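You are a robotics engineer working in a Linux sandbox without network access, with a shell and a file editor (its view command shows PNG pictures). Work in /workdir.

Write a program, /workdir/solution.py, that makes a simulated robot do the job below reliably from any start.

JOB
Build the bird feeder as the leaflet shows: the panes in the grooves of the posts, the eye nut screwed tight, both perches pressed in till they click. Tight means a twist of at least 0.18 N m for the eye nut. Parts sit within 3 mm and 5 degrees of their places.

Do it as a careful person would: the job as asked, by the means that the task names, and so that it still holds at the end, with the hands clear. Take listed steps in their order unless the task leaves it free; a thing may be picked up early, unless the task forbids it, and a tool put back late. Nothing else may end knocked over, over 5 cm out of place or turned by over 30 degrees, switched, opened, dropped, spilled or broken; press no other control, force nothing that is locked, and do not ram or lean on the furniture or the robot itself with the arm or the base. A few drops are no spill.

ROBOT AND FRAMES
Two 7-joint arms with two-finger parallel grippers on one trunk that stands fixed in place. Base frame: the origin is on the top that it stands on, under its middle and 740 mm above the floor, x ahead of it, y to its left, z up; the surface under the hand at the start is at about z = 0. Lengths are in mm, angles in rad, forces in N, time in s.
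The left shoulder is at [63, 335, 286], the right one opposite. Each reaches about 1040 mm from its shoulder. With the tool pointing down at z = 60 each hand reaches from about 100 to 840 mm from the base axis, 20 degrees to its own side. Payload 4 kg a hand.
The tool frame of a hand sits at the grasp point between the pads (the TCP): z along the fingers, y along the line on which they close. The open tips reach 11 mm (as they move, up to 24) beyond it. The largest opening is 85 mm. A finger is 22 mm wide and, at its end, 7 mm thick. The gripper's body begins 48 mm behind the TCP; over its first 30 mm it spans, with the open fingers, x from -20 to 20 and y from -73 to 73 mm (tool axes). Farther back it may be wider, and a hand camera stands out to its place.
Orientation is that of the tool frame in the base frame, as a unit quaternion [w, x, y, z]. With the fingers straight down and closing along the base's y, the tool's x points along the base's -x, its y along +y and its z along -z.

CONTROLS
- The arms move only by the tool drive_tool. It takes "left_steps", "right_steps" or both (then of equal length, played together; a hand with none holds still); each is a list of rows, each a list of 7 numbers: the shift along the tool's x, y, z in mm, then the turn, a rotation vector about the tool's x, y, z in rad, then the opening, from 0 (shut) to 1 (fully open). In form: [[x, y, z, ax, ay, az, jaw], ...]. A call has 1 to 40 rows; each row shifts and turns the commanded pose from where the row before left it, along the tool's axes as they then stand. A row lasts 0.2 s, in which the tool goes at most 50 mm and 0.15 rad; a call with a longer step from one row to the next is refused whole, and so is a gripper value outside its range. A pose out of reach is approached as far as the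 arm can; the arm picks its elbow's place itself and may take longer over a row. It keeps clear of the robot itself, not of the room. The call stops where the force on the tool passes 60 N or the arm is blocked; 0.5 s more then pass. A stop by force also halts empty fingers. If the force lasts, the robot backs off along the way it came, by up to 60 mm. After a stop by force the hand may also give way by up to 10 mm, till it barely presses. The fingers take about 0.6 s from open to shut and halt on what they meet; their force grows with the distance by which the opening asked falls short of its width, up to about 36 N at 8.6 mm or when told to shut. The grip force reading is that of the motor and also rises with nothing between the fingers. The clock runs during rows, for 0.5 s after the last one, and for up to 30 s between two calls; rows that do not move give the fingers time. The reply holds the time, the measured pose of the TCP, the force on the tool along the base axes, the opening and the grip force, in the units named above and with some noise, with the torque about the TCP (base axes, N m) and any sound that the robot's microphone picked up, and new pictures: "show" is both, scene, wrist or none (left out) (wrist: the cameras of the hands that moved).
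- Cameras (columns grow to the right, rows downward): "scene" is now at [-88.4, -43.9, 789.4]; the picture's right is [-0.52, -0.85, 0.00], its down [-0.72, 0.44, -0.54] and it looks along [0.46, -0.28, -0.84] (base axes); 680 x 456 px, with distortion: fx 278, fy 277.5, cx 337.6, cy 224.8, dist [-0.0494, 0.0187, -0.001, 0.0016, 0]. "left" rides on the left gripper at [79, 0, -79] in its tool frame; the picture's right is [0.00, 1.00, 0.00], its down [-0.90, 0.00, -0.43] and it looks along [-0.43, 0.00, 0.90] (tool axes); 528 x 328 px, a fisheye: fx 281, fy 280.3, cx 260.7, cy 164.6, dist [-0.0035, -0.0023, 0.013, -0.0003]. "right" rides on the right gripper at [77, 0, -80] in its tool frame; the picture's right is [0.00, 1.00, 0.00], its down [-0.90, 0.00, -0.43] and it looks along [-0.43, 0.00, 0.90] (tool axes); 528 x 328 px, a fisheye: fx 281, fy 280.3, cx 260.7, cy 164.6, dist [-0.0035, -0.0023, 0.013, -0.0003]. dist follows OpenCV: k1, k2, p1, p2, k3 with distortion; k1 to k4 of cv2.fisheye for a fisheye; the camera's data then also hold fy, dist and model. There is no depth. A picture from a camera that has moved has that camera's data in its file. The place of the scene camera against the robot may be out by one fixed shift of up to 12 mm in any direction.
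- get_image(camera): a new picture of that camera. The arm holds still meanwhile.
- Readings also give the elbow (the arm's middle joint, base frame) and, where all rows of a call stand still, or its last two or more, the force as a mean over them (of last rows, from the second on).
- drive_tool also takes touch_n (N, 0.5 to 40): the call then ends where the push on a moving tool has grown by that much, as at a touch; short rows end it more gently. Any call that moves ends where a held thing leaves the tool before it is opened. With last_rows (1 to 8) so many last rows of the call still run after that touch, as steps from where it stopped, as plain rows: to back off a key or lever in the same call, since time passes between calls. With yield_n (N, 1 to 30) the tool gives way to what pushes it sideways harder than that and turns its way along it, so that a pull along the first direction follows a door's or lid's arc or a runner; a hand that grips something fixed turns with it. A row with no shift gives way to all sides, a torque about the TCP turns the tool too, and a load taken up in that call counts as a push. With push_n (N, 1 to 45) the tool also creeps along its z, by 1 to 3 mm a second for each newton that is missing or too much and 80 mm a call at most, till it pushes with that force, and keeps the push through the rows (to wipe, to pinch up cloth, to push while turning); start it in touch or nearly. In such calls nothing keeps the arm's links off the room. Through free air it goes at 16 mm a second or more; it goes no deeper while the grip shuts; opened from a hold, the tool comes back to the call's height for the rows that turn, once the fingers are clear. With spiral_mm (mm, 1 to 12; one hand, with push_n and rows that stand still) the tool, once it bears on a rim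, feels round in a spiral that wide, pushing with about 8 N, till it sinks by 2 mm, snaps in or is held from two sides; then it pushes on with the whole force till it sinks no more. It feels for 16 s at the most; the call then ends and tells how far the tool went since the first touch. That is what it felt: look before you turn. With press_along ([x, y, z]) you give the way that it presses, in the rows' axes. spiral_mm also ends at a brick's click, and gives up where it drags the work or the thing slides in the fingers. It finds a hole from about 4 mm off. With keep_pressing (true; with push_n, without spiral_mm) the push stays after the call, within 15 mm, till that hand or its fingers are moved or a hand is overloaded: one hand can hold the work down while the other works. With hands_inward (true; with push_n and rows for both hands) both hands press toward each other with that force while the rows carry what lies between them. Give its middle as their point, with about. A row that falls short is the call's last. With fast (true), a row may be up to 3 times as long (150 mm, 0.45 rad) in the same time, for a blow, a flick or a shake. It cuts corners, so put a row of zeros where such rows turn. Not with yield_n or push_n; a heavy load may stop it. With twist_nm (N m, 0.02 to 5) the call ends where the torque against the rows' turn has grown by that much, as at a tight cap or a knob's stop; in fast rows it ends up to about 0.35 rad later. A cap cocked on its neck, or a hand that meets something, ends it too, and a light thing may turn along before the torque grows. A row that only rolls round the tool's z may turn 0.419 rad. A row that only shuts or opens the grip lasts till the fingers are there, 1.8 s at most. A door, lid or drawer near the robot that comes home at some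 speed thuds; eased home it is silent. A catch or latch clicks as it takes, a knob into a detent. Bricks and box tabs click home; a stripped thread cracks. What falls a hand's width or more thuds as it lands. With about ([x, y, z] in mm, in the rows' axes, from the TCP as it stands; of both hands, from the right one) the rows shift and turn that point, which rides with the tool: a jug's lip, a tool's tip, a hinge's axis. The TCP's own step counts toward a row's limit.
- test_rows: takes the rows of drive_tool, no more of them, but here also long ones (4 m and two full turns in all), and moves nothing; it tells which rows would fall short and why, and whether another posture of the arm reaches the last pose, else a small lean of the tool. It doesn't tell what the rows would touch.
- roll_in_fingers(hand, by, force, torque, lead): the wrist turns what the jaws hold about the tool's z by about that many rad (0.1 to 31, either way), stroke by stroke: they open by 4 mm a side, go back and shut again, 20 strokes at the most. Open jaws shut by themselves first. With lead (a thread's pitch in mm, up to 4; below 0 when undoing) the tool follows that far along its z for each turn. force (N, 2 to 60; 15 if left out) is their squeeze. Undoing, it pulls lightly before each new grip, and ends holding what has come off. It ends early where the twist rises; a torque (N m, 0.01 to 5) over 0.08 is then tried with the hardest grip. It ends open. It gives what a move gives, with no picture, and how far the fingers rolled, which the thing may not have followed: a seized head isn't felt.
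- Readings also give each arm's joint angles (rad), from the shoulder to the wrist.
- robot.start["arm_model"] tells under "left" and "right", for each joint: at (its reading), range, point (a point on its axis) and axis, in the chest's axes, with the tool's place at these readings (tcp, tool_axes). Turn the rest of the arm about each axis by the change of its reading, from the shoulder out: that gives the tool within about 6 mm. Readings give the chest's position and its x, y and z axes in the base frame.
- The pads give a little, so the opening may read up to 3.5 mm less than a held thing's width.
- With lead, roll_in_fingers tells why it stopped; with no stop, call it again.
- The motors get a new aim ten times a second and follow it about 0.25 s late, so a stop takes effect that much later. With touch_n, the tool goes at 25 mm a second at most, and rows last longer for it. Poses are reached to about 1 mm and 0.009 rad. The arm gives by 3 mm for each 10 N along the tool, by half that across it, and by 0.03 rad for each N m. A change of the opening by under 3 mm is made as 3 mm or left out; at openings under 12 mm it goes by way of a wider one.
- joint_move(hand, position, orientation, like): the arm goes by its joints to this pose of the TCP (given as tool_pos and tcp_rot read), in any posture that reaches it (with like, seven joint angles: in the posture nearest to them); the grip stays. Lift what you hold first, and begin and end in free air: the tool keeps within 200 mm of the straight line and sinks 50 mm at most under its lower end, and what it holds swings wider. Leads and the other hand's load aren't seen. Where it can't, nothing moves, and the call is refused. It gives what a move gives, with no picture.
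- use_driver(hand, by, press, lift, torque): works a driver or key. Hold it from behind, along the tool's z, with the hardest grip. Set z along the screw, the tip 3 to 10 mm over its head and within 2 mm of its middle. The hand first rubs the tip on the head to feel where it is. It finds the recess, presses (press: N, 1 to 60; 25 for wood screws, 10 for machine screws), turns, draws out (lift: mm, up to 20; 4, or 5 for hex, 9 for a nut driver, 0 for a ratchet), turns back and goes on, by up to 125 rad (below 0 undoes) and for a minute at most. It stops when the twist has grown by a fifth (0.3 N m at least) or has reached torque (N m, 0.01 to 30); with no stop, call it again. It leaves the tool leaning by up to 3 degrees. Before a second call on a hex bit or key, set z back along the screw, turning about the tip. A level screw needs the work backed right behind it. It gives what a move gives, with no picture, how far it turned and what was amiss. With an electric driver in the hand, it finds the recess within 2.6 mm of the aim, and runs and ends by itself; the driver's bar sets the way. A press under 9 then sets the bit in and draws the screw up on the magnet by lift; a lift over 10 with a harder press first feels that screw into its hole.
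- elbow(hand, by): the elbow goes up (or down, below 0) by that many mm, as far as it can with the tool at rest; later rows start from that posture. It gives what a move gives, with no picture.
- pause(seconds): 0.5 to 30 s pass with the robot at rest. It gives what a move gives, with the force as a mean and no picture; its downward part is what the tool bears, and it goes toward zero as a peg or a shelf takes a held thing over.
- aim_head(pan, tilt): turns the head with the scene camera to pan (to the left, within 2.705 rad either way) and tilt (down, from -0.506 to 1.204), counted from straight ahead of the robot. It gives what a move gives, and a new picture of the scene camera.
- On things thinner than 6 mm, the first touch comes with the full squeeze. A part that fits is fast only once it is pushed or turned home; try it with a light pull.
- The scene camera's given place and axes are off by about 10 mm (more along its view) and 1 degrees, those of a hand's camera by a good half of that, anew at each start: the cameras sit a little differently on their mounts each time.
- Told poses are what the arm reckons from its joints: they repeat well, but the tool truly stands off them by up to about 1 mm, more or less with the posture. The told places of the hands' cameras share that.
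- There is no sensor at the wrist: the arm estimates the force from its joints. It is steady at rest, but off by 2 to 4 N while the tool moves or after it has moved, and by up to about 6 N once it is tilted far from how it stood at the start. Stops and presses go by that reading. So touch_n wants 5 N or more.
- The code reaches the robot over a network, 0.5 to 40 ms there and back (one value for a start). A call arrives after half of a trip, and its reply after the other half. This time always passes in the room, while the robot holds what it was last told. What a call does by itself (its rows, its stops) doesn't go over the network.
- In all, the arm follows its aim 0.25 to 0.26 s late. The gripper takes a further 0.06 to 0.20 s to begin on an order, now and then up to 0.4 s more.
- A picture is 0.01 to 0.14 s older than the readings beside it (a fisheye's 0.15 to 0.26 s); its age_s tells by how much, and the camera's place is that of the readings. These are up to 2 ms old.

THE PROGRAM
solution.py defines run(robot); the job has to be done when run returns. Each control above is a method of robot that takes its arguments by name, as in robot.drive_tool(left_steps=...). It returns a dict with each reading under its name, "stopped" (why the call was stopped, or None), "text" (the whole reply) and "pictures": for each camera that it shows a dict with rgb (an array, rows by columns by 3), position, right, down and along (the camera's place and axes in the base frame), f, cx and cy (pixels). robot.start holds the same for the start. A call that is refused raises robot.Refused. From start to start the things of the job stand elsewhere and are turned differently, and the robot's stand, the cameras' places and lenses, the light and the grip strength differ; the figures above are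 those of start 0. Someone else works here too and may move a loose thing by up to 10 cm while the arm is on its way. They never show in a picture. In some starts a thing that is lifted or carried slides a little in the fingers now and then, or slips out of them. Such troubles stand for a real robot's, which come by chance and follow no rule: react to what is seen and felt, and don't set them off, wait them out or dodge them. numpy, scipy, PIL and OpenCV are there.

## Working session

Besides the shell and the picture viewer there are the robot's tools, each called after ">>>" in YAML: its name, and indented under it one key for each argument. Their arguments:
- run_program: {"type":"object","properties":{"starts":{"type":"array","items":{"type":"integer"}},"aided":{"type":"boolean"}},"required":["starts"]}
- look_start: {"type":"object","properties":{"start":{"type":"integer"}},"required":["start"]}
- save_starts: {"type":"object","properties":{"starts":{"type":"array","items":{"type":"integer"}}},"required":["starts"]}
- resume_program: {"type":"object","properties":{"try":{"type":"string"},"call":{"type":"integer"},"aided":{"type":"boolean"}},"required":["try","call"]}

Start 0 reads:
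t: 0.0
left_tool_pos: [543.6, -6.8, 293.2]
left_tcp_rot: [0.001, 0.0, 1.0, 0.0]
left_wrist_force: [0.0, 0.0, 0.0]
left_moment: [0.0, 0.0, 0.0]
left_finger_gap: 85.3
left_grip_force: 0.0
left_joint angles: [0.524, 0.723, -0.206, 0.859, 0.136, 1.569, 2.461]
left_elbow: [302.9, 196.0, 602.1]
right_tool_pos: [419.2, -546.5, 322.6]
right_tcp_rot: [-0.001, 0.001, 1.0, 0.0]
right_wrist_force: [0.0, 0.0, 0.0]
right_moment: [0.0, 0.0, 0.0]
right_finger_gap: 85.3
right_grip_force: 0.1
right_joint angles: [-0.101, 0.288, 0.604, 1.51, -0.164, 1.395, -2.428]
right_elbow: [182.1, -348.9, 688.1]
chest position: [-0.2, -0.0, 285.7]
chest axes: [[1.0, 0.0, 0.0], [0.0, 1.0, 0.0], [0.0, 0.0, 1.0]]
head pan, tilt: [-0.55, 1.004]
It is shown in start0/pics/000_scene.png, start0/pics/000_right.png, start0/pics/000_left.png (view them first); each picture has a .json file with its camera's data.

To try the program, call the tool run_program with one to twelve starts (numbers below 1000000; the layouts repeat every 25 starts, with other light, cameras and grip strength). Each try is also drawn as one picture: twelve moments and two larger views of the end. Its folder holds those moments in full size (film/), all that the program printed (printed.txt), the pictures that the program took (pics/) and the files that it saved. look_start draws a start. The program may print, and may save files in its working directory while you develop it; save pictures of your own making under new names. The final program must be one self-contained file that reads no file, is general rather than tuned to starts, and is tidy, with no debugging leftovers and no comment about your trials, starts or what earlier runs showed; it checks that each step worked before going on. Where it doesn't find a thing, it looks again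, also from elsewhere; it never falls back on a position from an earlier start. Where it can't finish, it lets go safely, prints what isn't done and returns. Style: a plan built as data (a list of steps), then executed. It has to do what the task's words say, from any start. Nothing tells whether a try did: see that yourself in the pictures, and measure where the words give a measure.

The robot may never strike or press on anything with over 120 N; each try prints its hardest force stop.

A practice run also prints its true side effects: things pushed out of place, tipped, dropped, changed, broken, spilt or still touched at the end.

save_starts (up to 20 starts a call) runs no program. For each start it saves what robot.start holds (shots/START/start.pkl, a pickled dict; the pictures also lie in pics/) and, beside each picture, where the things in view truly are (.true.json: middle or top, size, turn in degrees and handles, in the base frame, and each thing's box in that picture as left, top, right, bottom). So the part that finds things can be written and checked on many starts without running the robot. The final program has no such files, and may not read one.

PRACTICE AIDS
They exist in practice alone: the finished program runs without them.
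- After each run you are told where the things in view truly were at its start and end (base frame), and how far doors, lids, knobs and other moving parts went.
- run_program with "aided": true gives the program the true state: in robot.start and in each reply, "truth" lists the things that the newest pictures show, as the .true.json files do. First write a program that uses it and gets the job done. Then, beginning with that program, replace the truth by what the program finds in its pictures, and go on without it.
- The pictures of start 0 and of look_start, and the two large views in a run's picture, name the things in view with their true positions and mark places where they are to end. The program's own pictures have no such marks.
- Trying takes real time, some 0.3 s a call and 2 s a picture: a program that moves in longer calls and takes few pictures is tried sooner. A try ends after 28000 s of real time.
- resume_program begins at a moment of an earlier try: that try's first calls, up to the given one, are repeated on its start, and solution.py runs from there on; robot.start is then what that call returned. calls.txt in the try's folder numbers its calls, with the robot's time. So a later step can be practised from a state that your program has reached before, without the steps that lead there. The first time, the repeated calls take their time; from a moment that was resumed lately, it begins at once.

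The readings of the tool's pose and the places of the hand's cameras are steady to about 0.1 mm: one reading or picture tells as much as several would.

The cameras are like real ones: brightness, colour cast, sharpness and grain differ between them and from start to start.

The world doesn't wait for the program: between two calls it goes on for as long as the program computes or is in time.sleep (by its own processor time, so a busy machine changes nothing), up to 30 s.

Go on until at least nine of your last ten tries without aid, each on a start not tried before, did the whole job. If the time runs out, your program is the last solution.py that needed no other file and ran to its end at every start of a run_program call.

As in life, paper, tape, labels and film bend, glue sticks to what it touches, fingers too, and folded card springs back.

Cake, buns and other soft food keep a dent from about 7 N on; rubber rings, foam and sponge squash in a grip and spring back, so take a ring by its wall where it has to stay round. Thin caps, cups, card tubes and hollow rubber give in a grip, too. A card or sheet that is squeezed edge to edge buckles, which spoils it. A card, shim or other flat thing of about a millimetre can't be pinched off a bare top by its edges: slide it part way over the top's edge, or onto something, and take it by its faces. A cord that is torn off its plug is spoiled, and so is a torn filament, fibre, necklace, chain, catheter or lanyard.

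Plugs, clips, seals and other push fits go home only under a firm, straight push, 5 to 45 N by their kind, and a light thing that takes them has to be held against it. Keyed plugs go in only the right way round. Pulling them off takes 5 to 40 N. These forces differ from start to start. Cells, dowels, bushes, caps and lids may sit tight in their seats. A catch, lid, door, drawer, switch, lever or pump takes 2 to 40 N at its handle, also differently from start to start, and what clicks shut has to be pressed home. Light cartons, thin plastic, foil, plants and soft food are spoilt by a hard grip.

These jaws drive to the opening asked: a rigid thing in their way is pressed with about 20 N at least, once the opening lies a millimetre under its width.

```bash
cd /workdir; ls -laR . | head -50; for f in start0/pics/*.json; do echo $f; cat $f; echo; done; nproc; free -g; python3 -c "import cv2, numpy, scipy; print(cv2.__version__, numpy.__version__, scipy.__version__)"
```

```text
.:
total 16
drwxr-xr-x  4 agent agent 4096 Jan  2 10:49 .
drwxr-xr-x 22 root  root  4096 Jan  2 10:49 ..
drwxr-xr-x  2 agent agent 4096 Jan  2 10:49 pics
drwxr-xr-x  3 agent agent 4096 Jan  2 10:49 start0

./pics:
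total 8
drwxr-xr-x 2 agent agent 4096 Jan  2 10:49 .
drwxr-xr-x 4 agent agent 4096 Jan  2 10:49 ..

./start0:
total 12
drwxr-xr-x 3 agent agent 4096 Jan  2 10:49 .
drwxr-xr-x 4 agent agent 4096 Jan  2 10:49 ..
drwxr-xr-x 2 agent agent 4096 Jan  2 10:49 pics

./start0/pics:
total 1072
drwxr-xr-x 2 agent agent   4096 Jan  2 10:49 .
drwxr-xr-x 3 agent agent   4096 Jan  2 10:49 ..
-rw-r--r-- 1 agent agent    268 Jan  1  1970 000_left.json
-rw-r--r-- 1 agent agent 288349 Jan  1  1970 000_left.png
-rw-r--r-- 1 agent agent    271 Jan  1  1970 000_right.json
-rw-r--r-- 1 agent agent 281600 Jan  1  1970 000_right.png
-rw-r--r-- 1 agent agent    273 Jan  1  1970 000_scene.json
-rw-r--r-- 1 agent agent 501104 Jan  1  1970 000_scene.png
start0/pics/000_left.json
{"position": [464.4, -6.9, 372.4], "right": [-0.0008, 1.0, 0.0001], "down": [0.9027, 0.0007, 0.4302], "along": [0.4302, 0.0004, -0.9027], "f": 281.0, "cx": 260.7, "cy": 164.6, "fy": 280.3, "dist": [-0.0035, -0.0023, 0.013, -0.0003], "model": "fisheye", "age_s": 0.157}
start0/pics/000_right.json
{"position": [342.4, -547.1, 402.4], "right": [0.0001, 1.0, -0.0001], "down": [0.9037, 0.0001, 0.4282], "along": [0.4282, -0.0002, -0.9037], "f": 281.0, "cx": 260.7, "cy": 164.6, "fy": 280.3, "dist": [-0.0035, -0.0023, 0.013, -0.0003], "model": "fisheye", "age_s": 0.205}
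start0/pics/000_scene.json
{"position": [-88.4, -43.9, 789.4], "right": [-0.5227, -0.8525, 0.0], "down": [-0.7193, 0.441, -0.5368], "along": [0.4577, -0.2806, -0.8437], "f": 278.0, "cx": 337.6, "cy": 224.8, "fy": 277.5, "dist": [-0.0494, 0.0187, -0.001, 0.0016, 0], "model": "radial", "age_s": 0.029}
2
               total        used        free      shared  buff/cache   available
Mem:               3           0           3           0           0           3
Swap:              0           0           0
4.12.0 2.3.5 1.16.1
```

View /workdir/start0/pics/000_scene.png

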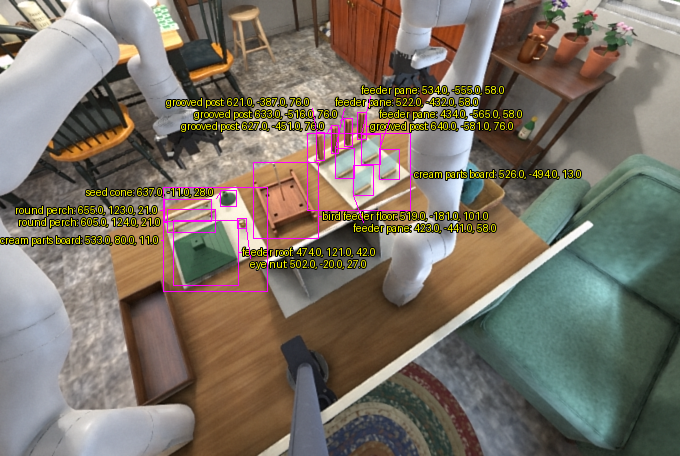

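View /workdir/start0/pics/000_right.png

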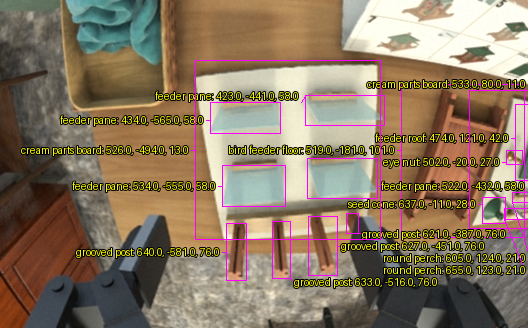

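View /workdir/start0/pics/000_left.png

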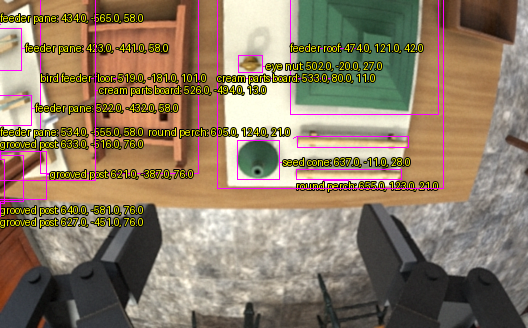

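>>> save_starts:
  starts: [0,1,2,3,4,5,6,7,8,9,10,11,12]

```text
shots/0: start.pkl, pics/000_scene.true.json, pics/000_right.true.json, pics/000_left.true.json
shots/1: start.pkl, pics/000_scene.true.json, pics/000_right.true.json, pics/000_left.true.json
shots/2: start.pkl, pics/000_scene.true.json, pics/000_right.true.json, pics/000_left.true.json
shots/3: start.pkl, pics/000_scene.true.json, pics/000_right.true.json, pics/000_left.true.json
shots/4: start.pkl, pics/000_scene.true.json, pics/000_right.true.json, pics/000_left.true.json
shots/5: start.pkl, pics/000_scene.true.json, pics/000_right.true.json, pics/000_left.true.json
shots/6: start.pkl, pics/000_scene.true.json, pics/000_right.true.json, pics/000_left.true.json
shots/7: start.pkl, pics/000_scene.true.json, pics/000_right.true.json, pics/000_left.true.json
shots/8: start.pkl, pics/000_scene.true.json, pics/000_right.true.json, pics/000_left.true.json
shots/9: start.pkl, pics/000_scene.true.json, pics/000_right.true.json, pics/000_left.true.json
shots/10: start.pkl, pics/000_scene.true.json, pics/000_right.true.json, pics/000_left.true.json
shots/11: start.pkl, pics/000_scene.true.json, pics/000_right.true.json, pics/000_left.true.json
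shots/12: start.pkl, pics/000_scene.true.json, pics/000_right.true.json, pics/000_left.true.json
```

>>> look_start:
  start: 1

```text
t: 0.0
left_tool_pos: [451.9, -85.7, 245.9]
left_tcp_rot: [0.0, 0.0, 1.0, 0.0]
left_wrist_force: [0.0, 0.0, 0.0]
left_moment: [0.0, 0.0, 0.0]
left_finger_gap: 85.2
left_grip_force: 0.0
left_joint angles: [0.799, 0.675, -0.024, 1.086, 0.016, 1.382, 2.318]
left_elbow: [247.0, 145.0, 614.7]
right_tool_pos: [398.5, -601.2, 311.2]
right_tcp_rot: [0.0, 0.0, 1.0, 0.0]
right_wrist_force: [0.0, 0.0, 0.0]
right_moment: [0.0, 0.0, 0.0]
right_finger_gap: 85.2
right_grip_force: 0.2
right_joint angles: [-0.482, 0.305, 0.272, 1.485, -0.084, 1.361, -2.382]
right_elbow: [170.9, -394.0, 686.9]
chest position: [0.1, 0.0, 285.9]
chest axes: [[1.0, -0.0002, 0.0], [0.0002, 1.0, 0.0], [0.0, 0.0, 1.0]]
head pan, tilt: [-0.326, 0.885]
pictures: runs/002_start1/pics/000_scene.png, runs/002_start1/pics/000_right.png, runs/002_start1/pics/000_left.png
```

```bash
cd /workdir; ls shots/0 shots/0/pics; cat shots/0/pics/000_scene.true.json; echo; python3 -c "
import pickle
d=pickle.load(open('shots/0/start.pkl','rb'))
for k,v in d.items():
    if k=='pictures':
        for c,p in v.items(): print(c,{a:(b if a!='rgb' else b.shape) for a,b in p.items()})
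    else: print(k,':',v)
"
```

```text
shots/0:
pics
start.pkl

shots/0/pics:
000_left.json
000_left.png
000_left.true.json
000_right.json
000_right.png
000_right.true.json
000_scene.json
000_scene.png
000_scene.true.json
{"time_s": 0.0, "things": [{"name": "bird feeder floor", "centre": [519.0, -181.0, 101.0], "size": [150.0, 244.0, 201.0], "yaw": 84.0, "tilt": 0, "foot_top_z": [0.0, 201.0], "box": [253, 162, 318, 238]}, {"name": "seed cone", "centre": [637.0, -11.0, 28.0], "size": [60.0, 60.0, 40.0], "yaw": 89.0, "tilt": 0, "foot_top_z": [8.0, 48.0], "box": [220, 190, 236, 206]}, {"name": "grooved post", "centre": [640.0, -581.0, 76.0], "size": [18.0, 18.0, 131.0], "yaw": 95.0, "tilt": 0, "foot_top_z": [10.0, 141.0], "box": [357, 112, 366, 139]}, {"name": "feeder pane", "centre": [423.0, -441.0, 58.0], "size": [81.0, 3.0, 100.0], "yaw": 95.0, "tilt": 3, "foot_top_z": [8.0, 108.0], "box": [353, 165, 373, 195]}, {"name": "grooved post", "centre": [633.0, -516.0, 76.0], "size": [18.0, 18.0, 131.0], "yaw": 95.0, "tilt": 0, "foot_top_z": [10.0, 141.0], "box": [344, 118, 352, 146]}, {"name": "feeder pane", "centre": [434.0, -565.0, 58.0], "size": [81.0, 3.0, 100.0], "yaw": 95.0, "tilt": 3, "foot_top_z": [8.0, 108.0], "box": [379, 149, 399, 179]}, {"name": "grooved post", "centre": [627.0, -451.0, 76.0], "size": [18.0, 18.0, 131.0], "yaw": -175.0, "tilt": 0, "foot_top_z": [10.0, 141.0], "box": [331, 125, 338, 153]}, {"name": "feeder pane", "centre": [522.0, -432.0, 58.0], "size": [81.0, 3.0, 100.0], "yaw": 95.0, "tilt": 3, "foot_top_z": [8.0, 108.0], "box": [335, 148, 354, 178]}, {"name": "grooved post", "centre": [621.0, -387.0, 76.0], "size": [18.0, 18.0, 131.0], "yaw": 5.0, "tilt": 0, "foot_top_z": [10.0, 141.0], "box": [316, 132, 324, 160]}, {"name": "feeder pane", "centre":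 [534.0, -555.0, 58.0], "size": [81.0, 3.0, 100.0], "yaw": 95.0, "tilt": 3, "foot_top_z": [8.0, 108.0], "box": [361, 134, 380, 164]}, {"name": "feeder roof", "centre": [474.0, 121.0, 42.0], "size": [164.0, 164.0, 68.0], "yaw": 89.0, "tilt": 0, "foot_top_z": [8.0, 76.0], "box": [173, 220, 238, 285]}, {"name": "eye nut", "centre": [502.0, -20.0, 27.0], "size": [28.0, 20.0, 39.0], "yaw": 89.0, "tilt": 0, "foot_top_z": [8.0, 47.0], "box": [237, 218, 246, 228]}, {"name": "round perch", "centre": [605.0, 124.0, 21.0], "size": [164.0, 10.0, 10.0], "yaw": 89.0, "tilt": 9, "foot_top_z": [15.0, 27.0], "box": [167, 209, 215, 232]}, {"name": "round perch", "centre": [655.0, 123.0, 21.0], "size": [164.0, 10.0, 10.0], "yaw": 89.0, "tilt": 9, "foot_top_z": [15.0, 27.0], "box": [164, 199, 211, 221]}, {"name": "cream parts board", "centre": [533.0, 80.0, 11.0], "size": [270.0, 300.0, 21.0], "yaw": 89.0, "tilt": 0, "foot_top_z": [0.0, 21.0], "box": [163, 187, 267, 291]}, {"name": "cream parts board", "centre": [526.0, -494.0, 13.0], "size": [270.0, 300.0, 26.0], "yaw": 95.0, "tilt": 0, "foot_top_z": [0.0, 26.0], "box": [307, 133, 410, 210]}]}
stopped : None
text : t: 0.0
left_tool_pos: [543.6, -6.8, 293.2]
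left_tcp_rot: [0.001, 0.0, 1.0, 0.0]
left_wrist_force: [0.0, 0.0, 0.0]
left_moment: [0.0, 0.0, 0.0]
left_finger_gap: 85.3
left_grip_force: 0.0
left_joint angles: [0.524, 0.723, -0.206, 0.859, 0.136, 1.569, 2.461]
left_elbow: [302.9, 196.0, 602.1]
right_tool_pos: [419.2, -546.5, 322.6]
right_tcp_rot: [-0.001, 0.001, 1.0, 0.0]
right_wrist_force: [0.0, 0.0, 0.0]
right_moment: [0.0, 0.0, 0.0]
right_finger_gap: 85.3
right_grip_force: 0.1
right_joint angles: [-0.101, 0.288, 0.604, 1.51, -0.164, 1.395, -2.428]
right_elbow: [182.1, -348.9, 688.1]
chest position: [-0.2, -0.0, 285.7]
chest axes: [[1.0, 0.0, 0.0], [0.0, 1.0, 0.0], [0.0, 0.0, 1.0]]
head pan, tilt: [-0.55, 1.004]
t : 0.0
left_tool_pos : [543.6, -6.8, 293.2]
left_tcp_rot : [0.001, 0.0, 1.0, 0.0]
left_wrist_force : [0.0, 0.0, 0.0]
left_moment : [0.0, 0.0, 0.0]
left_finger_gap : 85.3
left_grip_force : 0.0
left_joint angles : [0.524, 0.723, -0.206, 0.859, 0.136, 1.569, 2.461]
left_elbow : [302.9, 196.0, 602.1]
right_tool_pos : [419.2, -546.5, 322.6]
right_tcp_rot : [-0.001, 0.001, 1.0, 0.0]
right_wrist_force : [0.0, 0.0, 0.0]
right_moment : [0.0, 0.0, 0.0]
right_finger_gap : 85.3
right_grip_force : 0.1
right_joint angles : [-0.101, 0.288, 0.604, 1.51, -0.164, 1.395, -2.428]
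right_elbow : [182.1, -348.9, 688.1]
chest position : [-0.2, -0.0, 285.7]
chest axes : [[1.0, 0.0, 0.0], [0.0, 1.0, 0.0], [0.0, 0.0, 1.0]]
head pan, tilt : [-0.55, 1.004]
scene {'position': array([-88.4, -43.9, 789.4]), 'right': array([-0.5227, -0.8525,  0.    ]), 'down': array([-0.7193,  0.441 , -0.5368]), 'along': array([ 0.4577, -0.2806, -0.8437]), 'f': 278.0, 'cx': 337.6, 'cy': 224.8, 'fy': 277.5, 'dist': array([-0.0494,  0.0187, -0.001 ,  0.0016,  0.    ]), 'model': 'radial', 'age_s': 0.029, 'rgb': (456, 680, 3)}
right {'position': array([ 342.4, -547.1,  402.4]), 'right': array([ 1.e-04,  1.e+00, -1.e-04]), 'down': array([9.037e-01, 1.000e-04, 4.282e-01]), 'along': array([ 4.282e-01, -2.000e-04, -9.037e-01]), 'f': 281.0, 'cx': 260.7, 'cy': 164.6, 'fy': 280.3, 'dist': array([-0.0035, -0.0023,  0.013 , -0.0003]), 'model': 'fisheye', 'age_s': 0.205, 'rgb': (328, 528, 3)}
left {'position': array([464.4,  -6.9, 372.4]), 'right': array([-8.e-04,  1.e+00,  1.e-04]), 'down': array([9.027e-01, 7.000e-04, 4.302e-01]), 'along': array([ 4.302e-01,  4.000e-04, -9.027e-01]), 'f': 281.0, 'cx': 260.7, 'cy': 164.6, 'fy': 280.3, 'dist': array([-0.0035, -0.0023,  0.013 , -0.0003]), 'model': 'fisheye', 'age_s': 0.157, 'rgb': (328, 528, 3)}
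arm_model : {'left': {'at': [0.52412, 0.72309, -0.2063, 0.85957, 0.13701, 1.56888, 2.46161], 'range': [[-3.05433, 3.05433], [-2.19911, 2.19911], [-3.05433, 3.05433], [0.03491, 2.53073], [-3.05433, 3.05433], [-2.04204, 2.04204], [-3.05433, 3.05433]], 'point': [[60.0, 330.0, -128.3], [62.7, 334.7, 0.0], [186.4, 270.5, 157.8], [302.9, 195.9, 316.4], [461.1, 60.0, 317.0], [543.3, -6.8, 316.9], [543.4, -6.9, 149.4]], 'axis': [[0.0, 0.0, -1.0], [0.5004, 0.8658, 0.0], [0.5729, -0.3311, 0.7498], [0.6228, 0.7705, -0.1356], [0.7776, -0.6287, -0.0011], [0.6287, 0.7776, 0.001], [0.0013, 0.0002, -1.0]], 'slides': [False, False, False, False, False, False, False], 'tcp': [543.6, -6.8, 7.4], 'tool_axes': [[-1.0, -0.0001, -0.0013], [-0.0001, 1.0, 0.0002], [0.0013, 0.0002, -1.0]]}, 'right': {'at': [-0.10105, 0.28798, 0.60423, 1.51041, -0.16371, 1.39539, -2.42775], 'range': [[-3.05433, 3.05433], [-2.19911, 2.19911], [-3.05433, 3.05433], [0.03491, 2.53073], [-3.05433, 3.05433], [-2.04204, 2.04204], [-3.05433, 3.05433]], 'point': [[60.0, -330.0, -128.3], [59.5, -335.3, 0.0], [118.3, -347.7, 201.8], [181.7, -348.9, 402.4], [340.6, -478.5, 364.9], [419.5, -546.8, 346.3], [419.4, -546.7, 178.8]], 'axis': [[0.0, 0.0, 1.0], [0.1009, 0.9949, 0.0], [-0.2825, 0.0286, -0.9588], [0.625, 0.7638, -0.1614], [-0.7434, 0.6454, 0.1754], [0.6555, 0.7552, -0.0009], [0.0012, 0.0001, 1.0]], 'slides': [False, False, False, False, False, False, False], 'tcp': [419.2, -546.7, 36.8], 'tool_axes': [[-1.0, 0.0009, 0.0012], [0.0009, 1.0, -0.0001], [-0.0012, -0.0001, -1.0]]}}
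```

View /workdir/runs/002_start1/pics/000_scene.png

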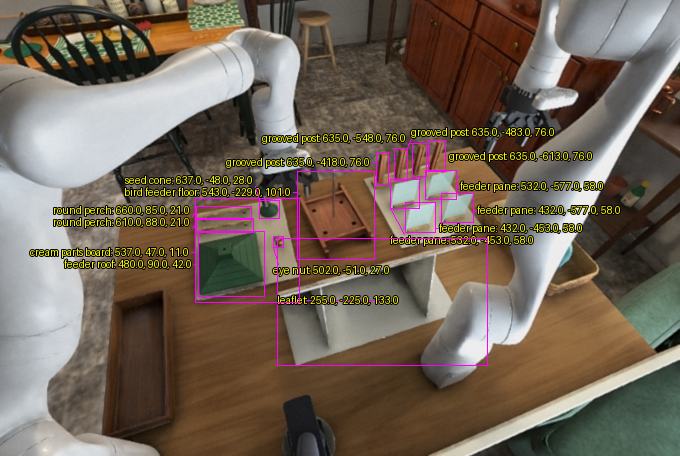

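>>> save_starts:
  starts: [13,14,15,16,17,18,19,20,21,22,23,24]

```text
shots/13: start.pkl, pics/000_scene.true.json, pics/000_right.true.json, pics/000_left.true.json
shots/14: start.pkl, pics/000_scene.true.json, pics/000_right.true.json, pics/000_left.true.json
shots/15: start.pkl, pics/000_scene.true.json, pics/000_right.true.json, pics/000_left.true.json
shots/16: start.pkl, pics/000_scene.true.json, pics/000_right.true.json, pics/000_left.true.json
shots/17: start.pkl, pics/000_scene.true.json, pics/000_right.true.json, pics/000_left.true.json
shots/18: start.pkl, pics/000_scene.true.json, pics/000_right.true.json, pics/000_left.true.json
shots/19: start.pkl, pics/000_scene.true.json, pics/000_right.true.json, pics/000_left.true.json
shots/20: start.pkl, pics/000_scene.true.json, pics/000_right.true.json, pics/000_left.true.json
shots/21: start.pkl, pics/000_scene.true.json, pics/000_right.true.json, pics/000_left.true.json
shots/22: start.pkl, pics/000_scene.true.json, pics/000_right.true.json, pics/000_left.true.json
shots/23: start.pkl, pics/000_scene.true.json, pics/000_right.true.json, pics/000_left.true.json
shots/24: start.pkl, pics/000_scene.true.json, pics/000_right.true.json, pics/000_left.true.json
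```

```bash
cd /workdir; cat > lay.py <<'E'
import json,glob,pickle,sys
for s in range(25):
    T={}
    for c in ['scene','left','right']:
        for t in json.load(open(f'shots/{s}/pics/000_{c}.true.json'))['things']:
            T[(t['name'],tuple(t['centre']))]=t
    d=pickle.load(open(f'shots/{s}/start.pkl','rb'))
    print('---',s,d['left_tool_pos'],d['right_tool_pos'],d['head pan, tilt'],d['chest position'], d['pictures']['scene']['position'])
    for k in sorted(T):
        t=T[k]; 
        if len(sys.argv)>1 and t['name'] not in ('bird feeder floor','cream parts board','leaflet'): continue
        print('   ',t['name'],t['centre'],t['size'],t['yaw'],t['tilt'],{a:b for a,b in t.items() if a not in('name','centre','size','yaw','tilt','box')})
E
python3 lay.py 1
```

```text
--- 0 [543.6, -6.8, 293.2] [419.2, -546.5, 322.6] [-0.55, 1.004] [-0.2, -0.0, 285.7] [-88.4 -43.9 789.4]
    bird feeder floor [519.0, -181.0, 101.0] [150.0, 244.0, 201.0] 84.0 0 {'foot_top_z': [0.0, 201.0]}
    cream parts board [526.0, -494.0, 13.0] [270.0, 300.0, 26.0] 95.0 0 {'foot_top_z': [0.0, 26.0]}
    cream parts board [533.0, 80.0, 11.0] [270.0, 300.0, 21.0] 89.0 0 {'foot_top_z': [0.0, 21.0]}
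--- 1 [451.9, -85.7, 245.9] [398.5, -601.2, 311.2] [-0.326, 0.885] [0.1, 0.0, 285.9] [-71.4 -29.9 800.1]
    bird feeder floor [543.0, -229.0, 101.0] [150.0, 244.0, 201.0] 95.0 0 {'foot_top_z': [0.0, 201.0]}
    cream parts board [537.0, 47.0, 11.0] [270.0, 300.0, 21.0] 87.0 0 {'foot_top_z': [0.0, 21.0]}
    leaflet [255.0, -225.0, 133.0] [420.0, 193.0, 265.0] 89.0 0 {'foot_top_z': [0.0, 265.0]}
--- 2 [376.3, -2.8, 270.1] [363.7, -498.3, 344.6] [-0.262, 0.874] [0.0, 0.1, 285.9] [-68.9 -24.4 800.9]
    bird feeder floor [512.0, -213.0, 101.0] [150.0, 244.0, 201.0] 89.0 0 {'foot_top_z': [0.0, 201.0]}
    cream parts board [533.0, 50.0, 11.0] [270.0, 300.0, 21.0] 91.0 0 {'foot_top_z': [0.0, 21.0]}
    leaflet [244.0, -234.0, 133.0] [420.0, 193.0, 265.0] 90.0 0 {'foot_top_z': [0.0, 265.0]}
--- 3 [540.9, -47.7, 343.5] [442.5, -487.1, 305.6] [-0.25, 0.881] [0.0, -0.1, 285.8] [-69.1 -23.1 800.4]
    bird feeder floor [510.0, -196.0, 101.0] [150.0, 244.0, 201.0] 95.0 0 {'foot_top_z': [0.0, 201.0]}
    cream parts board [524.0, -503.0, 13.0] [270.0, 300.0, 26.0] 87.0 0 {'foot_top_z': [0.0, 26.0]}
    leaflet [248.0, -297.0, 133.0] [420.0, 193.0, 265.0] 89.0 0 {'foot_top_z': [0.0, 265.0]}
--- 4 [453.5, -75.9, 353.3] [434.7, -614.3, 284.1] [-0.283, 0.894] [0.0, 0.1, 285.6] [-70.8 -26.  799.2]
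    bird feeder floor [505.0, -218.0, 101.0] [150.0, 244.0, 201.0] 105.0 0 {'foot_top_z': [0.0, 201.0]}
    cream parts board [523.0, -498.0, 13.0] [270.0, 300.0, 26.0] 89.0 0 {'foot_top_z': [0.0, 26.0]}
--- 5 [540.4, -61.2, 282.7] [500.2, -553.6, 245.9] [-0.255, 0.878] [0.1, -0.0, 285.7] [-68.9 -23.7 800.7]
    bird feeder floor [533.0, -203.0, 101.0] [150.0, 244.0, 201.0] 92.0 0 {'foot_top_z': [0.0, 201.0]}
    cream parts board [517.0, -499.0, 13.0] [270.0, 300.0, 26.0] 89.0 0 {'foot_top_z': [0.0, 26.0]}
    cream parts board [536.0, 51.0, 11.0] [270.0, 300.0, 21.0] 88.0 0 {'foot_top_z': [0.0, 21.0]}
--- 6 [537.8, -77.3, 319.5] [426.2, -441.5, 248.1] [-0.456, 1.072] [-0.0, -0.0, 285.7] [-90.1 -34.3 783.9]
    bird feeder floor [517.0, -220.0, 101.0] [150.0, 244.0, 201.0] 97.0 0 {'foot_top_z': [0.0, 201.0]}
    cream parts board [518.0, -467.0, 13.0] [270.0, 300.0, 26.0] 88.0 0 {'foot_top_z': [0.0, 26.0]}
    leaflet [249.0, -236.0, 133.0] [420.0, 193.0, 265.0] 90.0 0 {'foot_top_z': [0.0, 265.0]}
--- 7 [538.8, -72.8, 302.3] [425.8, -620.2, 248.7] [-0.267, 0.892] [0.0, 0.0, 285.6] [-70.3 -24.6 799.4]
    bird feeder floor [549.0, -228.0, 101.0] [150.0, 244.0, 201.0] 95.0 0 {'foot_top_z': [0.0, 201.0]}
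    cream parts board [530.0, -515.0, 13.0] [270.0, 300.0, 26.0] 90.0 0 {'foot_top_z': [0.0, 26.0]}
--- 8 [542.1, -39.4, 337.5] [373.6, -575.8, 353.8] [-0.251, 0.866] [-0.1, 0.1, 285.9] [-68.1 -23.6 801.8]
    bird feeder floor [511.0, -252.0, 101.0] [150.0, 244.0, 201.0] 86.0 0 {'foot_top_z': [0.0, 201.0]}
    cream parts board [537.0, 58.0, 11.0] [270.0, 300.0, 21.0] 84.0 0 {'foot_top_z': [0.0, 21.0]}
--- 9 [542.8, -4.7, 314.0] [422.1, -532.8, 349.9] [-0.202, 0.857] [-0.1, 0.1, 285.6] [-66.4 -19.2 802.6]
    bird feeder floor [527.0, -226.0, 101.0] [150.0, 244.0, 201.0] 91.0 0 {'foot_top_z': [0.0, 201.0]}
    cream parts board [513.0, -487.0, 13.0] [270.0, 300.0, 26.0] 90.0 0 {'foot_top_z': [0.0, 26.0]}
    cream parts board [532.0, 56.0, 11.0] [270.0, 300.0, 21.0] 89.0 0 {'foot_top_z': [0.0, 21.0]}
--- 10 [374.3, -37.5, 278.3] [459.1, -487.0, 306.5] [-0.328, 0.899] [0.1, 0.1, 285.8] [-72.5 -29.9 798.8]
    bird feeder floor [538.0, -210.0, 101.0] [150.0, 244.0, 201.0] 104.0 0 {'foot_top_z': [0.0, 201.0]}
    cream parts board [518.0, -497.0, 13.0] [270.0, 300.0, 26.0] 92.0 0 {'foot_top_z': [0.0, 26.0]}
    leaflet [250.0, -220.0, 133.0] [420.0, 193.0, 265.0] 90.0 0 {'foot_top_z': [0.0, 265.0]}
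--- 11 [542.1, -38.5, 346.2] [437.5, -557.5, 304.2] [-0.34, 0.808] [0.0, -0.1, 285.8] [-66.7 -33.1 807.5]
    bird feeder floor [511.0, -220.0, 101.0] [150.0, 244.0, 201.0] 92.0 0 {'foot_top_z': [0.0, 201.0]}
    cream parts board [529.0, -482.0, 13.0] [270.0, 300.0, 26.0] 92.0 0 {'foot_top_z': [0.0, 26.0]}
    cream parts board [539.0, 63.0, 11.0] [270.0, 300.0, 21.0] 86.0 0 {'foot_top_z': [0.0, 21.0]}
--- 12 [539.4, -71.5, 303.6] [409.1, -563.7, 352.0] [-0.14, 0.81] [0.0, -0.0, 285.7] [-62.1 -13.7 807.2]
    bird feeder floor [539.0, -229.0, 101.0] [150.0, 244.0, 201.0] 103.0 0 {'foot_top_z': [0.0, 201.0]}
    cream parts board [530.0, -515.0, 13.0] [270.0, 300.0, 26.0] 90.0 0 {'foot_top_z': [0.0, 26.0]}
    cream parts board [533.0, 81.0, 11.0] [270.0, 300.0, 21.0] 91.0 0 {'foot_top_z': [0.0, 21.0]}
--- 13 [375.6, -18.2, 267.7] [454.0, -636.5, 272.2] [-0.363, 0.817] [-0.1, 0.0, 285.8] [-68.  -34.9 806.6]
    bird feeder floor [526.0, -216.0, 101.0] [150.0, 244.0, 201.0] 75.0 0 {'foot_top_z': [0.0, 201.0]}
    cream parts board [530.0, -515.0, 13.0] [270.0, 300.0, 26.0] 90.0 0 {'foot_top_z': [0.0, 26.0]}
--- 14 [542.7, -26.2, 348.9] [378.4, -499.7, 346.1] [-0.204, 0.88] [-0.1, -0.2, 285.8] [-68.1 -19.1 800.5]
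    bird feeder floor [504.0, -190.0, 101.0] [150.0, 244.0, 201.0] 89.0 0 {'foot_top_z': [0.0, 201.0]}
    cream parts board [520.0, -504.0, 13.0] [270.0, 300.0, 26.0] 91.0 0 {'foot_top_z': [0.0, 26.0]}
    cream parts board [531.0, 76.0, 11.0] [270.0, 300.0, 21.0] 89.0 0 {'foot_top_z': [0.0, 21.0]}
--- 15 [451.5, -86.8, 281.4] [382.1, -556.1, 353.1] [-0.278, 0.887] [-0.0, -0.1, 285.8] [-70.1 -25.7 800. ]
    bird feeder floor [519.0, -230.0, 101.0] [150.0, 244.0, 201.0] 97.0 0 {'foot_top_z': [0.0, 201.0]}
    cream parts board [535.0, 67.0, 11.0] [270.0, 300.0, 21.0] 88.0 0 {'foot_top_z': [0.0, 21.0]}
    leaflet [254.0, -215.0, 133.0] [420.0, 193.0, 265.0] 88.0 0 {'foot_top_z': [0.0, 265.0]}
--- 16 [539.2, -66.2, 297.3] [414.7, -561.5, 324.4] [-0.391, 0.757] [-0.1, 0.0, 285.9] [-65.5 -38.8 812.5]
    bird feeder floor [513.0, -219.0, 101.0] [150.0, 244.0, 201.0] 92.0 0 {'foot_top_z': [0.0, 201.0]}
    cream parts board [524.0, -472.0, 13.0] [270.0, 300.0, 26.0] 86.0 0 {'foot_top_z': [0.0, 26.0]}
    cream parts board [536.0, 53.0, 11.0] [270.0, 300.0, 21.0] 82.0 0 {'foot_top_z': [0.0, 21.0]}
--- 17 [543.6, -10.8, 295.3] [418.1, -447.7, 284.3] [-0.478, 0.745] [-0.1, -0.1, 285.7] [-68.6 -47.5 813.9]
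    bird feeder floor [528.0, -230.0, 101.0] [150.0, 244.0, 201.0] 100.0 0 {'foot_top_z': [0.0, 201.0]}
    cream parts board [516.0, -513.0, 13.0] [270.0, 300.0, 26.0] 90.0 0 {'foot_top_z': [0.0, 26.0]}
    cream parts board [537.0, 72.0, 11.0] [270.0, 300.0, 21.0] 80.0 0 {'foot_top_z': [0.0, 21.0]}
--- 18 [369.0, -73.7, 323.5] [434.5, -614.8, 285.4] [-0.346, 0.927] [0.1, -0.1, 285.8] [-75.1 -30.6 796.1]
    bird feeder floor [522.0, -249.0, 101.0] [150.0, 244.0, 201.0] 87.0 0 {'foot_top_z': [0.0, 201.0]}
    cream parts board [531.0, -504.0, 13.0] [270.0, 300.0, 26.0] 88.0 0 {'foot_top_z': [0.0, 26.0]}
    leaflet [250.0, -214.0, 133.0] [420.0, 193.0, 265.0] 90.0 0 {'foot_top_z': [0.0, 265.0]}
--- 19 [376.2, -1.0, 251.5] [449.7, -537.8, 272.9] [-0.316, 0.883] [-0.1, -0.1, 285.7] [-71.  -29.1 800.2]
    bird feeder floor [527.0, -245.0, 101.0] [150.0, 244.0, 201.0] 99.0 0 {'foot_top_z': [0.0, 201.0]}
    cream parts board [530.0, -515.0, 13.0] [270.0, 300.0, 26.0] 90.0 0 {'foot_top_z': [0.0, 26.0]}
    cream parts board [536.0, 60.0, 11.0] [270.0, 300.0, 21.0] 89.0 0 {'foot_top_z': [0.0, 21.0]}
--- 20 [375.8, -22.5, 265.9] [400.7, -481.8, 294.0] [-0.3, 0.876] [-0.0, 0.1, 285.9] [-70.1 -27.8 800.9]
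    bird feeder floor [508.0, -267.0, 101.0] [150.0, 244.0, 201.0] 100.0 0 {'foot_top_z': [0.0, 201.0]}
    cream parts board [530.0, -515.0, 13.0] [270.0, 300.0, 26.0] 90.0 0 {'foot_top_z': [0.0, 26.0]}
    leaflet [242.0, -227.0, 133.0] [420.0, 193.0, 265.0] 88.0 0 {'foot_top_z': [0.0, 265.0]}
--- 21 [375.7, -19.9, 272.6] [452.7, -545.0, 312.6] [-0.105, 0.723] [-0.0, -0.0, 285.7] [-56.2 -10.9 816.1]
    bird feeder floor [514.0, -242.0, 101.0] [150.0, 244.0, 201.0] 84.0 0 {'foot_top_z': [0.0, 201.0]}
    cream parts board [525.0, -504.0, 13.0] [270.0, 300.0, 26.0] 92.0 0 {'foot_top_z': [0.0, 26.0]}
    leaflet [244.0, -253.0, 133.0] [420.0, 193.0, 265.0] 86.0 0 {'foot_top_z': [0.0, 265.0]}
--- 22 [538.5, -73.5, 286.8] [391.3, -489.2, 349.2] [-0.351, 0.805] [-0.0, 0.2, 285.9] [-66.8 -34.2 807.7]
    bird feeder floor [525.0, -189.0, 101.0] [150.0, 244.0, 201.0] 84.0 0 {'foot_top_z': [0.0, 201.0]}
    cream parts board [524.0, -509.0, 13.0] [270.0, 300.0, 26.0] 89.0 0 {'foot_top_z': [0.0, 26.0]}
    cream parts board [531.0, 85.0, 11.0] [270.0, 300.0, 21.0] 91.0 0 {'foot_top_z': [0.0, 21.0]}
--- 23 [542.0, -37.6, 289.9] [415.2, -627.3, 288.1] [-0.22, 0.848] [-0.2, 0.0, 285.8] [-66.2 -20.9 803.4]
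    bird feeder floor [507.0, -185.0, 101.0] [150.0, 244.0, 201.0] 87.0 0 {'foot_top_z': [0.0, 201.0]}
    cream parts board [531.0, 73.0, 11.0] [270.0, 300.0, 21.0] 90.0 0 {'foot_top_z': [0.0, 21.0]}
--- 24 [539.3, -57.6, 300.7] [451.0, -602.0, 261.9] [-0.295, 0.937] [-0.0, -0.0, 285.7] [-74.4 -26.  795.2]
    bird feeder floor [524.0, -211.0, 101.0] [150.0, 244.0, 201.0] 70.0 0 {'foot_top_z': [0.0, 201.0]}
    cream parts board [525.0, -508.0, 13.0] [270.0, 300.0, 26.0] 91.0 0 {'foot_top_z': [0.0, 26.0]}
```

```bash
cd /workdir; python3 lay.py | head -120 | cut -c1-130
```

```text
--- 0 [543.6, -6.8, 293.2] [419.2, -546.5, 322.6] [-0.55, 1.004] [-0.2, -0.0, 285.7] [-88.4 -43.9 789.4]
    bird feeder floor [519.0, -181.0, 101.0] [150.0, 244.0, 201.0] 84.0 0 {'foot_top_z': [0.0, 201.0]}
    cream parts board [526.0, -494.0, 13.0] [270.0, 300.0, 26.0] 95.0 0 {'foot_top_z': [0.0, 26.0]}
    cream parts board [533.0, 80.0, 11.0] [270.0, 300.0, 21.0] 89.0 0 {'foot_top_z': [0.0, 21.0]}
    eye nut [502.0, -20.0, 27.0] [28.0, 20.0, 39.0] 89.0 0 {'foot_top_z': [8.0, 47.0]}
    feeder pane [423.0, -441.0, 58.0] [81.0, 3.0, 100.0] 95.0 3 {'foot_top_z': [8.0, 108.0]}
    feeder pane [434.0, -565.0, 58.0] [81.0, 3.0, 100.0] 95.0 3 {'foot_top_z': [8.0, 108.0]}
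    feeder pane [522.0, -432.0, 58.0] [81.0, 3.0, 100.0] 95.0 3 {'foot_top_z': [8.0, 108.0]}
    feeder pane [534.0, -555.0, 58.0] [81.0, 3.0, 100.0] 95.0 3 {'foot_top_z': [8.0, 108.0]}
    feeder roof [474.0, 121.0, 42.0] [164.0, 164.0, 68.0] 89.0 0 {'foot_top_z': [8.0, 76.0]}
    grooved post [621.0, -387.0, 76.0] [18.0, 18.0, 131.0] 5.0 0 {'foot_top_z': [10.0, 141.0]}
    grooved post [627.0, -451.0, 76.0] [18.0, 18.0, 131.0] -175.0 0 {'foot_top_z': [10.0, 141.0]}
    grooved post [633.0, -516.0, 76.0] [18.0, 18.0, 131.0] 95.0 0 {'foot_top_z': [10.0, 141.0]}
    grooved post [640.0, -581.0, 76.0] [18.0, 18.0, 131.0] 95.0 0 {'foot_top_z': [10.0, 141.0]}
    round perch [605.0, 124.0, 21.0] [164.0, 10.0, 10.0] 89.0 9 {'foot_top_z': [15.0, 27.0]}
    round perch [655.0, 123.0, 21.0] [164.0, 10.0, 10.0] 89.0 9 {'foot_top_z': [15.0, 27.0]}
    seed cone [637.0, -11.0, 28.0] [60.0, 60.0, 40.0] 89.0 0 {'foot_top_z': [8.0, 48.0]}
--- 1 [451.9, -85.7, 245.9] [398.5, -601.2, 311.2] [-0.326, 0.885] [0.1, 0.0, 285.9] [-71.4 -29.9 800.1]
    bird feeder floor [543.0, -229.0, 101.0] [150.0, 244.0, 201.0] 95.0 0 {'foot_top_z': [0.0, 201.0]}
    cream parts board [537.0, 47.0, 11.0] [270.0, 300.0, 21.0] 87.0 0 {'foot_top_z': [0.0, 21.0]}
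    eye nut [502.0, -51.0, 27.0] [28.0, 20.0, 39.0] 87.0 0 {'foot_top_z': [8.0, 47.0]}
    feeder pane [432.0, -577.0, 58.0] [81.0, 3.0, 100.0] 90.0 3 {'foot_top_z': [8.0, 108.0]}
    feeder pane [432.0, -453.0, 58.0] [81.0, 3.0, 100.0] 90.0 3 {'foot_top_z': [8.0, 108.0]}
    feeder pane [532.0, -577.0, 58.0] [81.0, 3.0, 100.0] 90.0 3 {'foot_top_z': [8.0, 108.0]}
    feeder pane [532.0, -453.0, 58.0] [81.0, 3.0, 100.0] 90.0 3 {'foot_top_z': [8.0, 108.0]}
    feeder roof [480.0, 90.0, 42.0] [164.0, 164.0, 68.0] 87.0 0 {'foot_top_z': [8.0, 76.0]}
    grooved post [635.0, -613.0, 76.0] [18.0, 18.0, 131.0] 90.0 0 {'foot_top_z': [10.0, 141.0]}
    grooved post [635.0, -548.0, 76.0] [18.0, 18.0, 131.0] 90.0 0 {'foot_top_z': [10.0, 141.0]}
    grooved post [635.0, -483.0, 76.0] [18.0, 18.0, 131.0] 180.0 0 {'foot_top_z': [10.0, 141.0]}
    grooved post [635.0, -418.0, 76.0] [18.0, 18.0, 131.0] 0.0 0 {'foot_top_z': [10.0, 141.0]}
    leaflet [255.0, -225.0, 133.0] [420.0, 193.0, 265.0] 89.0 0 {'foot_top_z': [0.0, 265.0]}
    round perch [610.0, 88.0, 21.0] [164.0, 10.0, 10.0] 87.0 9 {'foot_top_z': [15.0, 27.0]}
    round perch [660.0, 85.0, 21.0] [164.0, 10.0, 10.0] 87.0 9 {'foot_top_z': [15.0, 27.0]}
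    seed cone [637.0, -48.0, 28.0] [60.0, 60.0, 40.0] 87.0 0 {'foot_top_z': [8.0, 48.0]}
--- 2 [376.3, -2.8, 270.1] [363.7, -498.3, 344.6] [-0.262, 0.874] [0.0, 0.1, 285.9] [-68.9 -24.4 800.9]
    bird feeder floor [512.0, -213.0, 101.0] [150.0, 244.0, 201.0] 89.0 0 {'foot_top_z': [0.0, 201.0]}
    cream parts board [533.0, 50.0, 11.0] [270.0, 300.0, 21.0] 91.0 0 {'foot_top_z': [0.0, 21.0]}
    eye nut [504.0, -50.0, 27.0] [28.0, 20.0, 39.0] 91.0 0 {'foot_top_z': [8.0, 47.0]}
    feeder pane [419.0, -569.0, 58.0] [81.0, 3.0, 100.0] 88.0 3 {'foot_top_z': [8.0, 108.0]}
    feeder pane [423.0, -445.0, 58.0] [81.0, 3.0, 100.0] 88.0 3 {'foot_top_z': [8.0, 108.0]}
    feeder pane [519.0, -572.0, 58.0] [81.0, 3.0, 100.0] 88.0 3 {'foot_top_z': [8.0, 108.0]}
    feeder pane [523.0, -448.0, 58.0] [81.0, 3.0, 100.0] 88.0 3 {'foot_top_z': [8.0, 108.0]}
    feeder roof [472.0, 89.0, 42.0] [164.0, 164.0, 68.0] 91.0 0 {'foot_top_z': [8.0, 76.0]}
    grooved post [621.0, -611.0, 76.0] [18.0, 18.0, 131.0] 88.0 0 {'foot_top_z': [10.0, 141.0]}
    grooved post [623.0, -546.0, 76.0] [18.0, 18.0, 131.0] 88.0 0 {'foot_top_z': [10.0, 141.0]}
    grooved post [625.0, -481.0, 76.0] [18.0, 18.0, 131.0] 178.0 0 {'foot_top_z': [10.0, 141.0]}
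    grooved post [627.0, -416.0, 76.0] [18.0, 18.0, 131.0] -2.0 0 {'foot_top_z': [10.0, 141.0]}
    leaflet [244.0, -234.0, 133.0] [420.0, 193.0, 265.0] 90.0 0 {'foot_top_z': [0.0, 265.0]}
    round perch [603.0, 96.0, 21.0] [164.0, 10.0, 10.0] 91.0 9 {'foot_top_z': [15.0, 27.0]}
    round perch [653.0, 97.0, 21.0] [164.0, 10.0, 10.0] 91.0 9 {'foot_top_z': [15.0, 27.0]}
    seed cone [639.0, -38.0, 28.0] [60.0, 60.0, 40.0] 91.0 0 {'foot_top_z': [8.0, 48.0]}
--- 3 [540.9, -47.7, 343.5] [442.5, -487.1, 305.6] [-0.25, 0.881] [0.0, -0.1, 285.8] [-69.1 -23.1 800.4]
    bird feeder floor [510.0, -196.0, 101.0] [150.0, 244.0, 201.0] 95.0 0 {'foot_top_z': [0.0, 201.0]}
    cream parts board [524.0, -503.0, 13.0] [270.0, 300.0, 26.0] 87.0 0 {'foot_top_z': [0.0, 26.0]}
    eye nut [491.0, -31.0, 27.0] [28.0, 20.0, 39.0] 82.0 0 {'foot_top_z': [8.0, 47.0]}
    feeder pane [423.0, -560.0, 58.0] [81.0, 3.0, 100.0] 87.0 3 {'foot_top_z': [8.0, 108.0]}
    feeder pane [430.0, -436.0, 58.0] [81.0, 3.0, 100.0] 87.0 3 {'foot_top_z': [8.0, 108.0]}
    feeder pane [523.0, -565.0, 58.0] [81.0, 3.0, 100.0] 87.0 3 {'foot_top_z': [8.0, 108.0]}
    feeder pane [530.0, -441.0, 58.0] [81.0, 3.0, 100.0] 87.0 3 {'foot_top_z': [8.0, 108.0]}
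    feeder roof [480.0, 112.0, 42.0] [164.0, 164.0, 68.0] 82.0 0 {'foot_top_z': [8.0, 76.0]}
    grooved post [624.0, -606.0, 76.0] [18.0, 18.0, 131.0] 87.0 0 {'foot_top_z': [10.0, 141.0]}
    grooved post [627.0, -541.0, 76.0] [18.0, 18.0, 131.0] 87.0 0 {'foot_top_z': [10.0, 141.0]}
    grooved post [631.0, -476.0, 76.0] [18.0, 18.0, 131.0] 177.0 0 {'foot_top_z': [10.0, 141.0]}
    grooved post [634.0, -411.0, 76.0] [18.0, 18.0, 131.0] -3.0 0 {'foot_top_z': [10.0, 141.0]}
    leaflet [248.0, -297.0, 133.0] [420.0, 193.0, 265.0] 89.0 0 {'foot_top_z': [0.0, 265.0]}
    round perch [611.0, 99.0, 21.0] [164.0, 10.0, 10.0] 82.0 9 {'foot_top_z': [15.0, 27.0]}
    round perch [660.0, 92.0, 21.0] [164.0, 10.0, 10.0] 82.0 9 {'foot_top_z': [15.0, 27.0]}
    seed cone [626.0, -39.0, 28.0] [60.0, 60.0, 40.0] 82.0 0 {'foot_top_z': [8.0, 48.0]}
--- 4 [453.5, -75.9, 353.3] [434.7, -614.3, 284.1] [-0.283, 0.894] [0.0, 0.1, 285.6] [-70.8 -26.  799.2]
    bird feeder floor [505.0, -218.0, 101.0] [150.0, 244.0, 201.0] 105.0 0 {'foot_top_z': [0.0, 201.0]}
    cream parts board [523.0, -498.0, 13.0] [270.0, 300.0, 26.0] 89.0 0 {'foot_top_z': [0.0, 26.0]}
    eye nut [499.0, -13.0, 27.0] [28.0, 20.0, 39.0] 86.0 0 {'foot_top_z': [8.0, 47.0]}
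    feeder pane [424.0, -558.0, 58.0] [81.0, 3.0, 100.0] 89.0 3 {'foot_top_z': [8.0, 108.0]}
    feeder pane [426.0, -434.0, 58.0] [81.0, 3.0, 100.0] 89.0 3 {'foot_top_z': [8.0, 108.0]}
    feeder pane [524.0, -560.0, 58.0] [81.0, 3.0, 100.0] 89.0 3 {'foot_top_z': [8.0, 108.0]}
    feeder pane [526.0, -436.0, 58.0] [81.0, 3.0, 100.0] 89.0 3 {'foot_top_z': [8.0, 108.0]}
    feeder roof [478.0, 129.0, 42.0] [164.0, 164.0, 68.0] 86.0 0 {'foot_top_z': [8.0, 76.0]}
    grooved post [626.0, -597.0, 76.0] [18.0, 18.0, 131.0] 89.0 0 {'foot_top_z': [10.0, 141.0]}
    grooved post [627.0, -532.0, 76.0] [18.0, 18.0, 131.0] 89.0 0 {'foot_top_z': [10.0, 141.0]}
    grooved post [628.0, -467.0, 76.0] [18.0, 18.0, 131.0] 179.0 0 {'foot_top_z': [10.0, 141.0]}
    grooved post [630.0, -402.0, 76.0] [18.0, 18.0, 131.0] -1.0 0 {'foot_top_z': [10.0, 141.0]}
    round perch [609.0, 126.0, 21.0] [164.0, 10.0, 10.0] 86.0 9 {'foot_top_z': [15.0, 27.0]}
    round perch [658.0, 123.0, 21.0] [164.0, 10.0, 10.0] 86.0 9 {'foot_top_z': [15.0, 27.0]}
    seed cone [634.0, -11.0, 28.0] [60.0, 60.0, 40.0] 86.0 0 {'foot_top_z': [8.0, 48.0]}Traceback (most recent call last):
  File "/workdir/lay.py", line 12, in <module>
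    print('   ',t['name'],t['centre'],t['size'],t['yaw'],t['tilt'],{a:b for a,b in t.items() if a not in('name','centre','size','yaw','tilt','box')})
                                      ~^^^^^^^^
KeyError: 'size'
```

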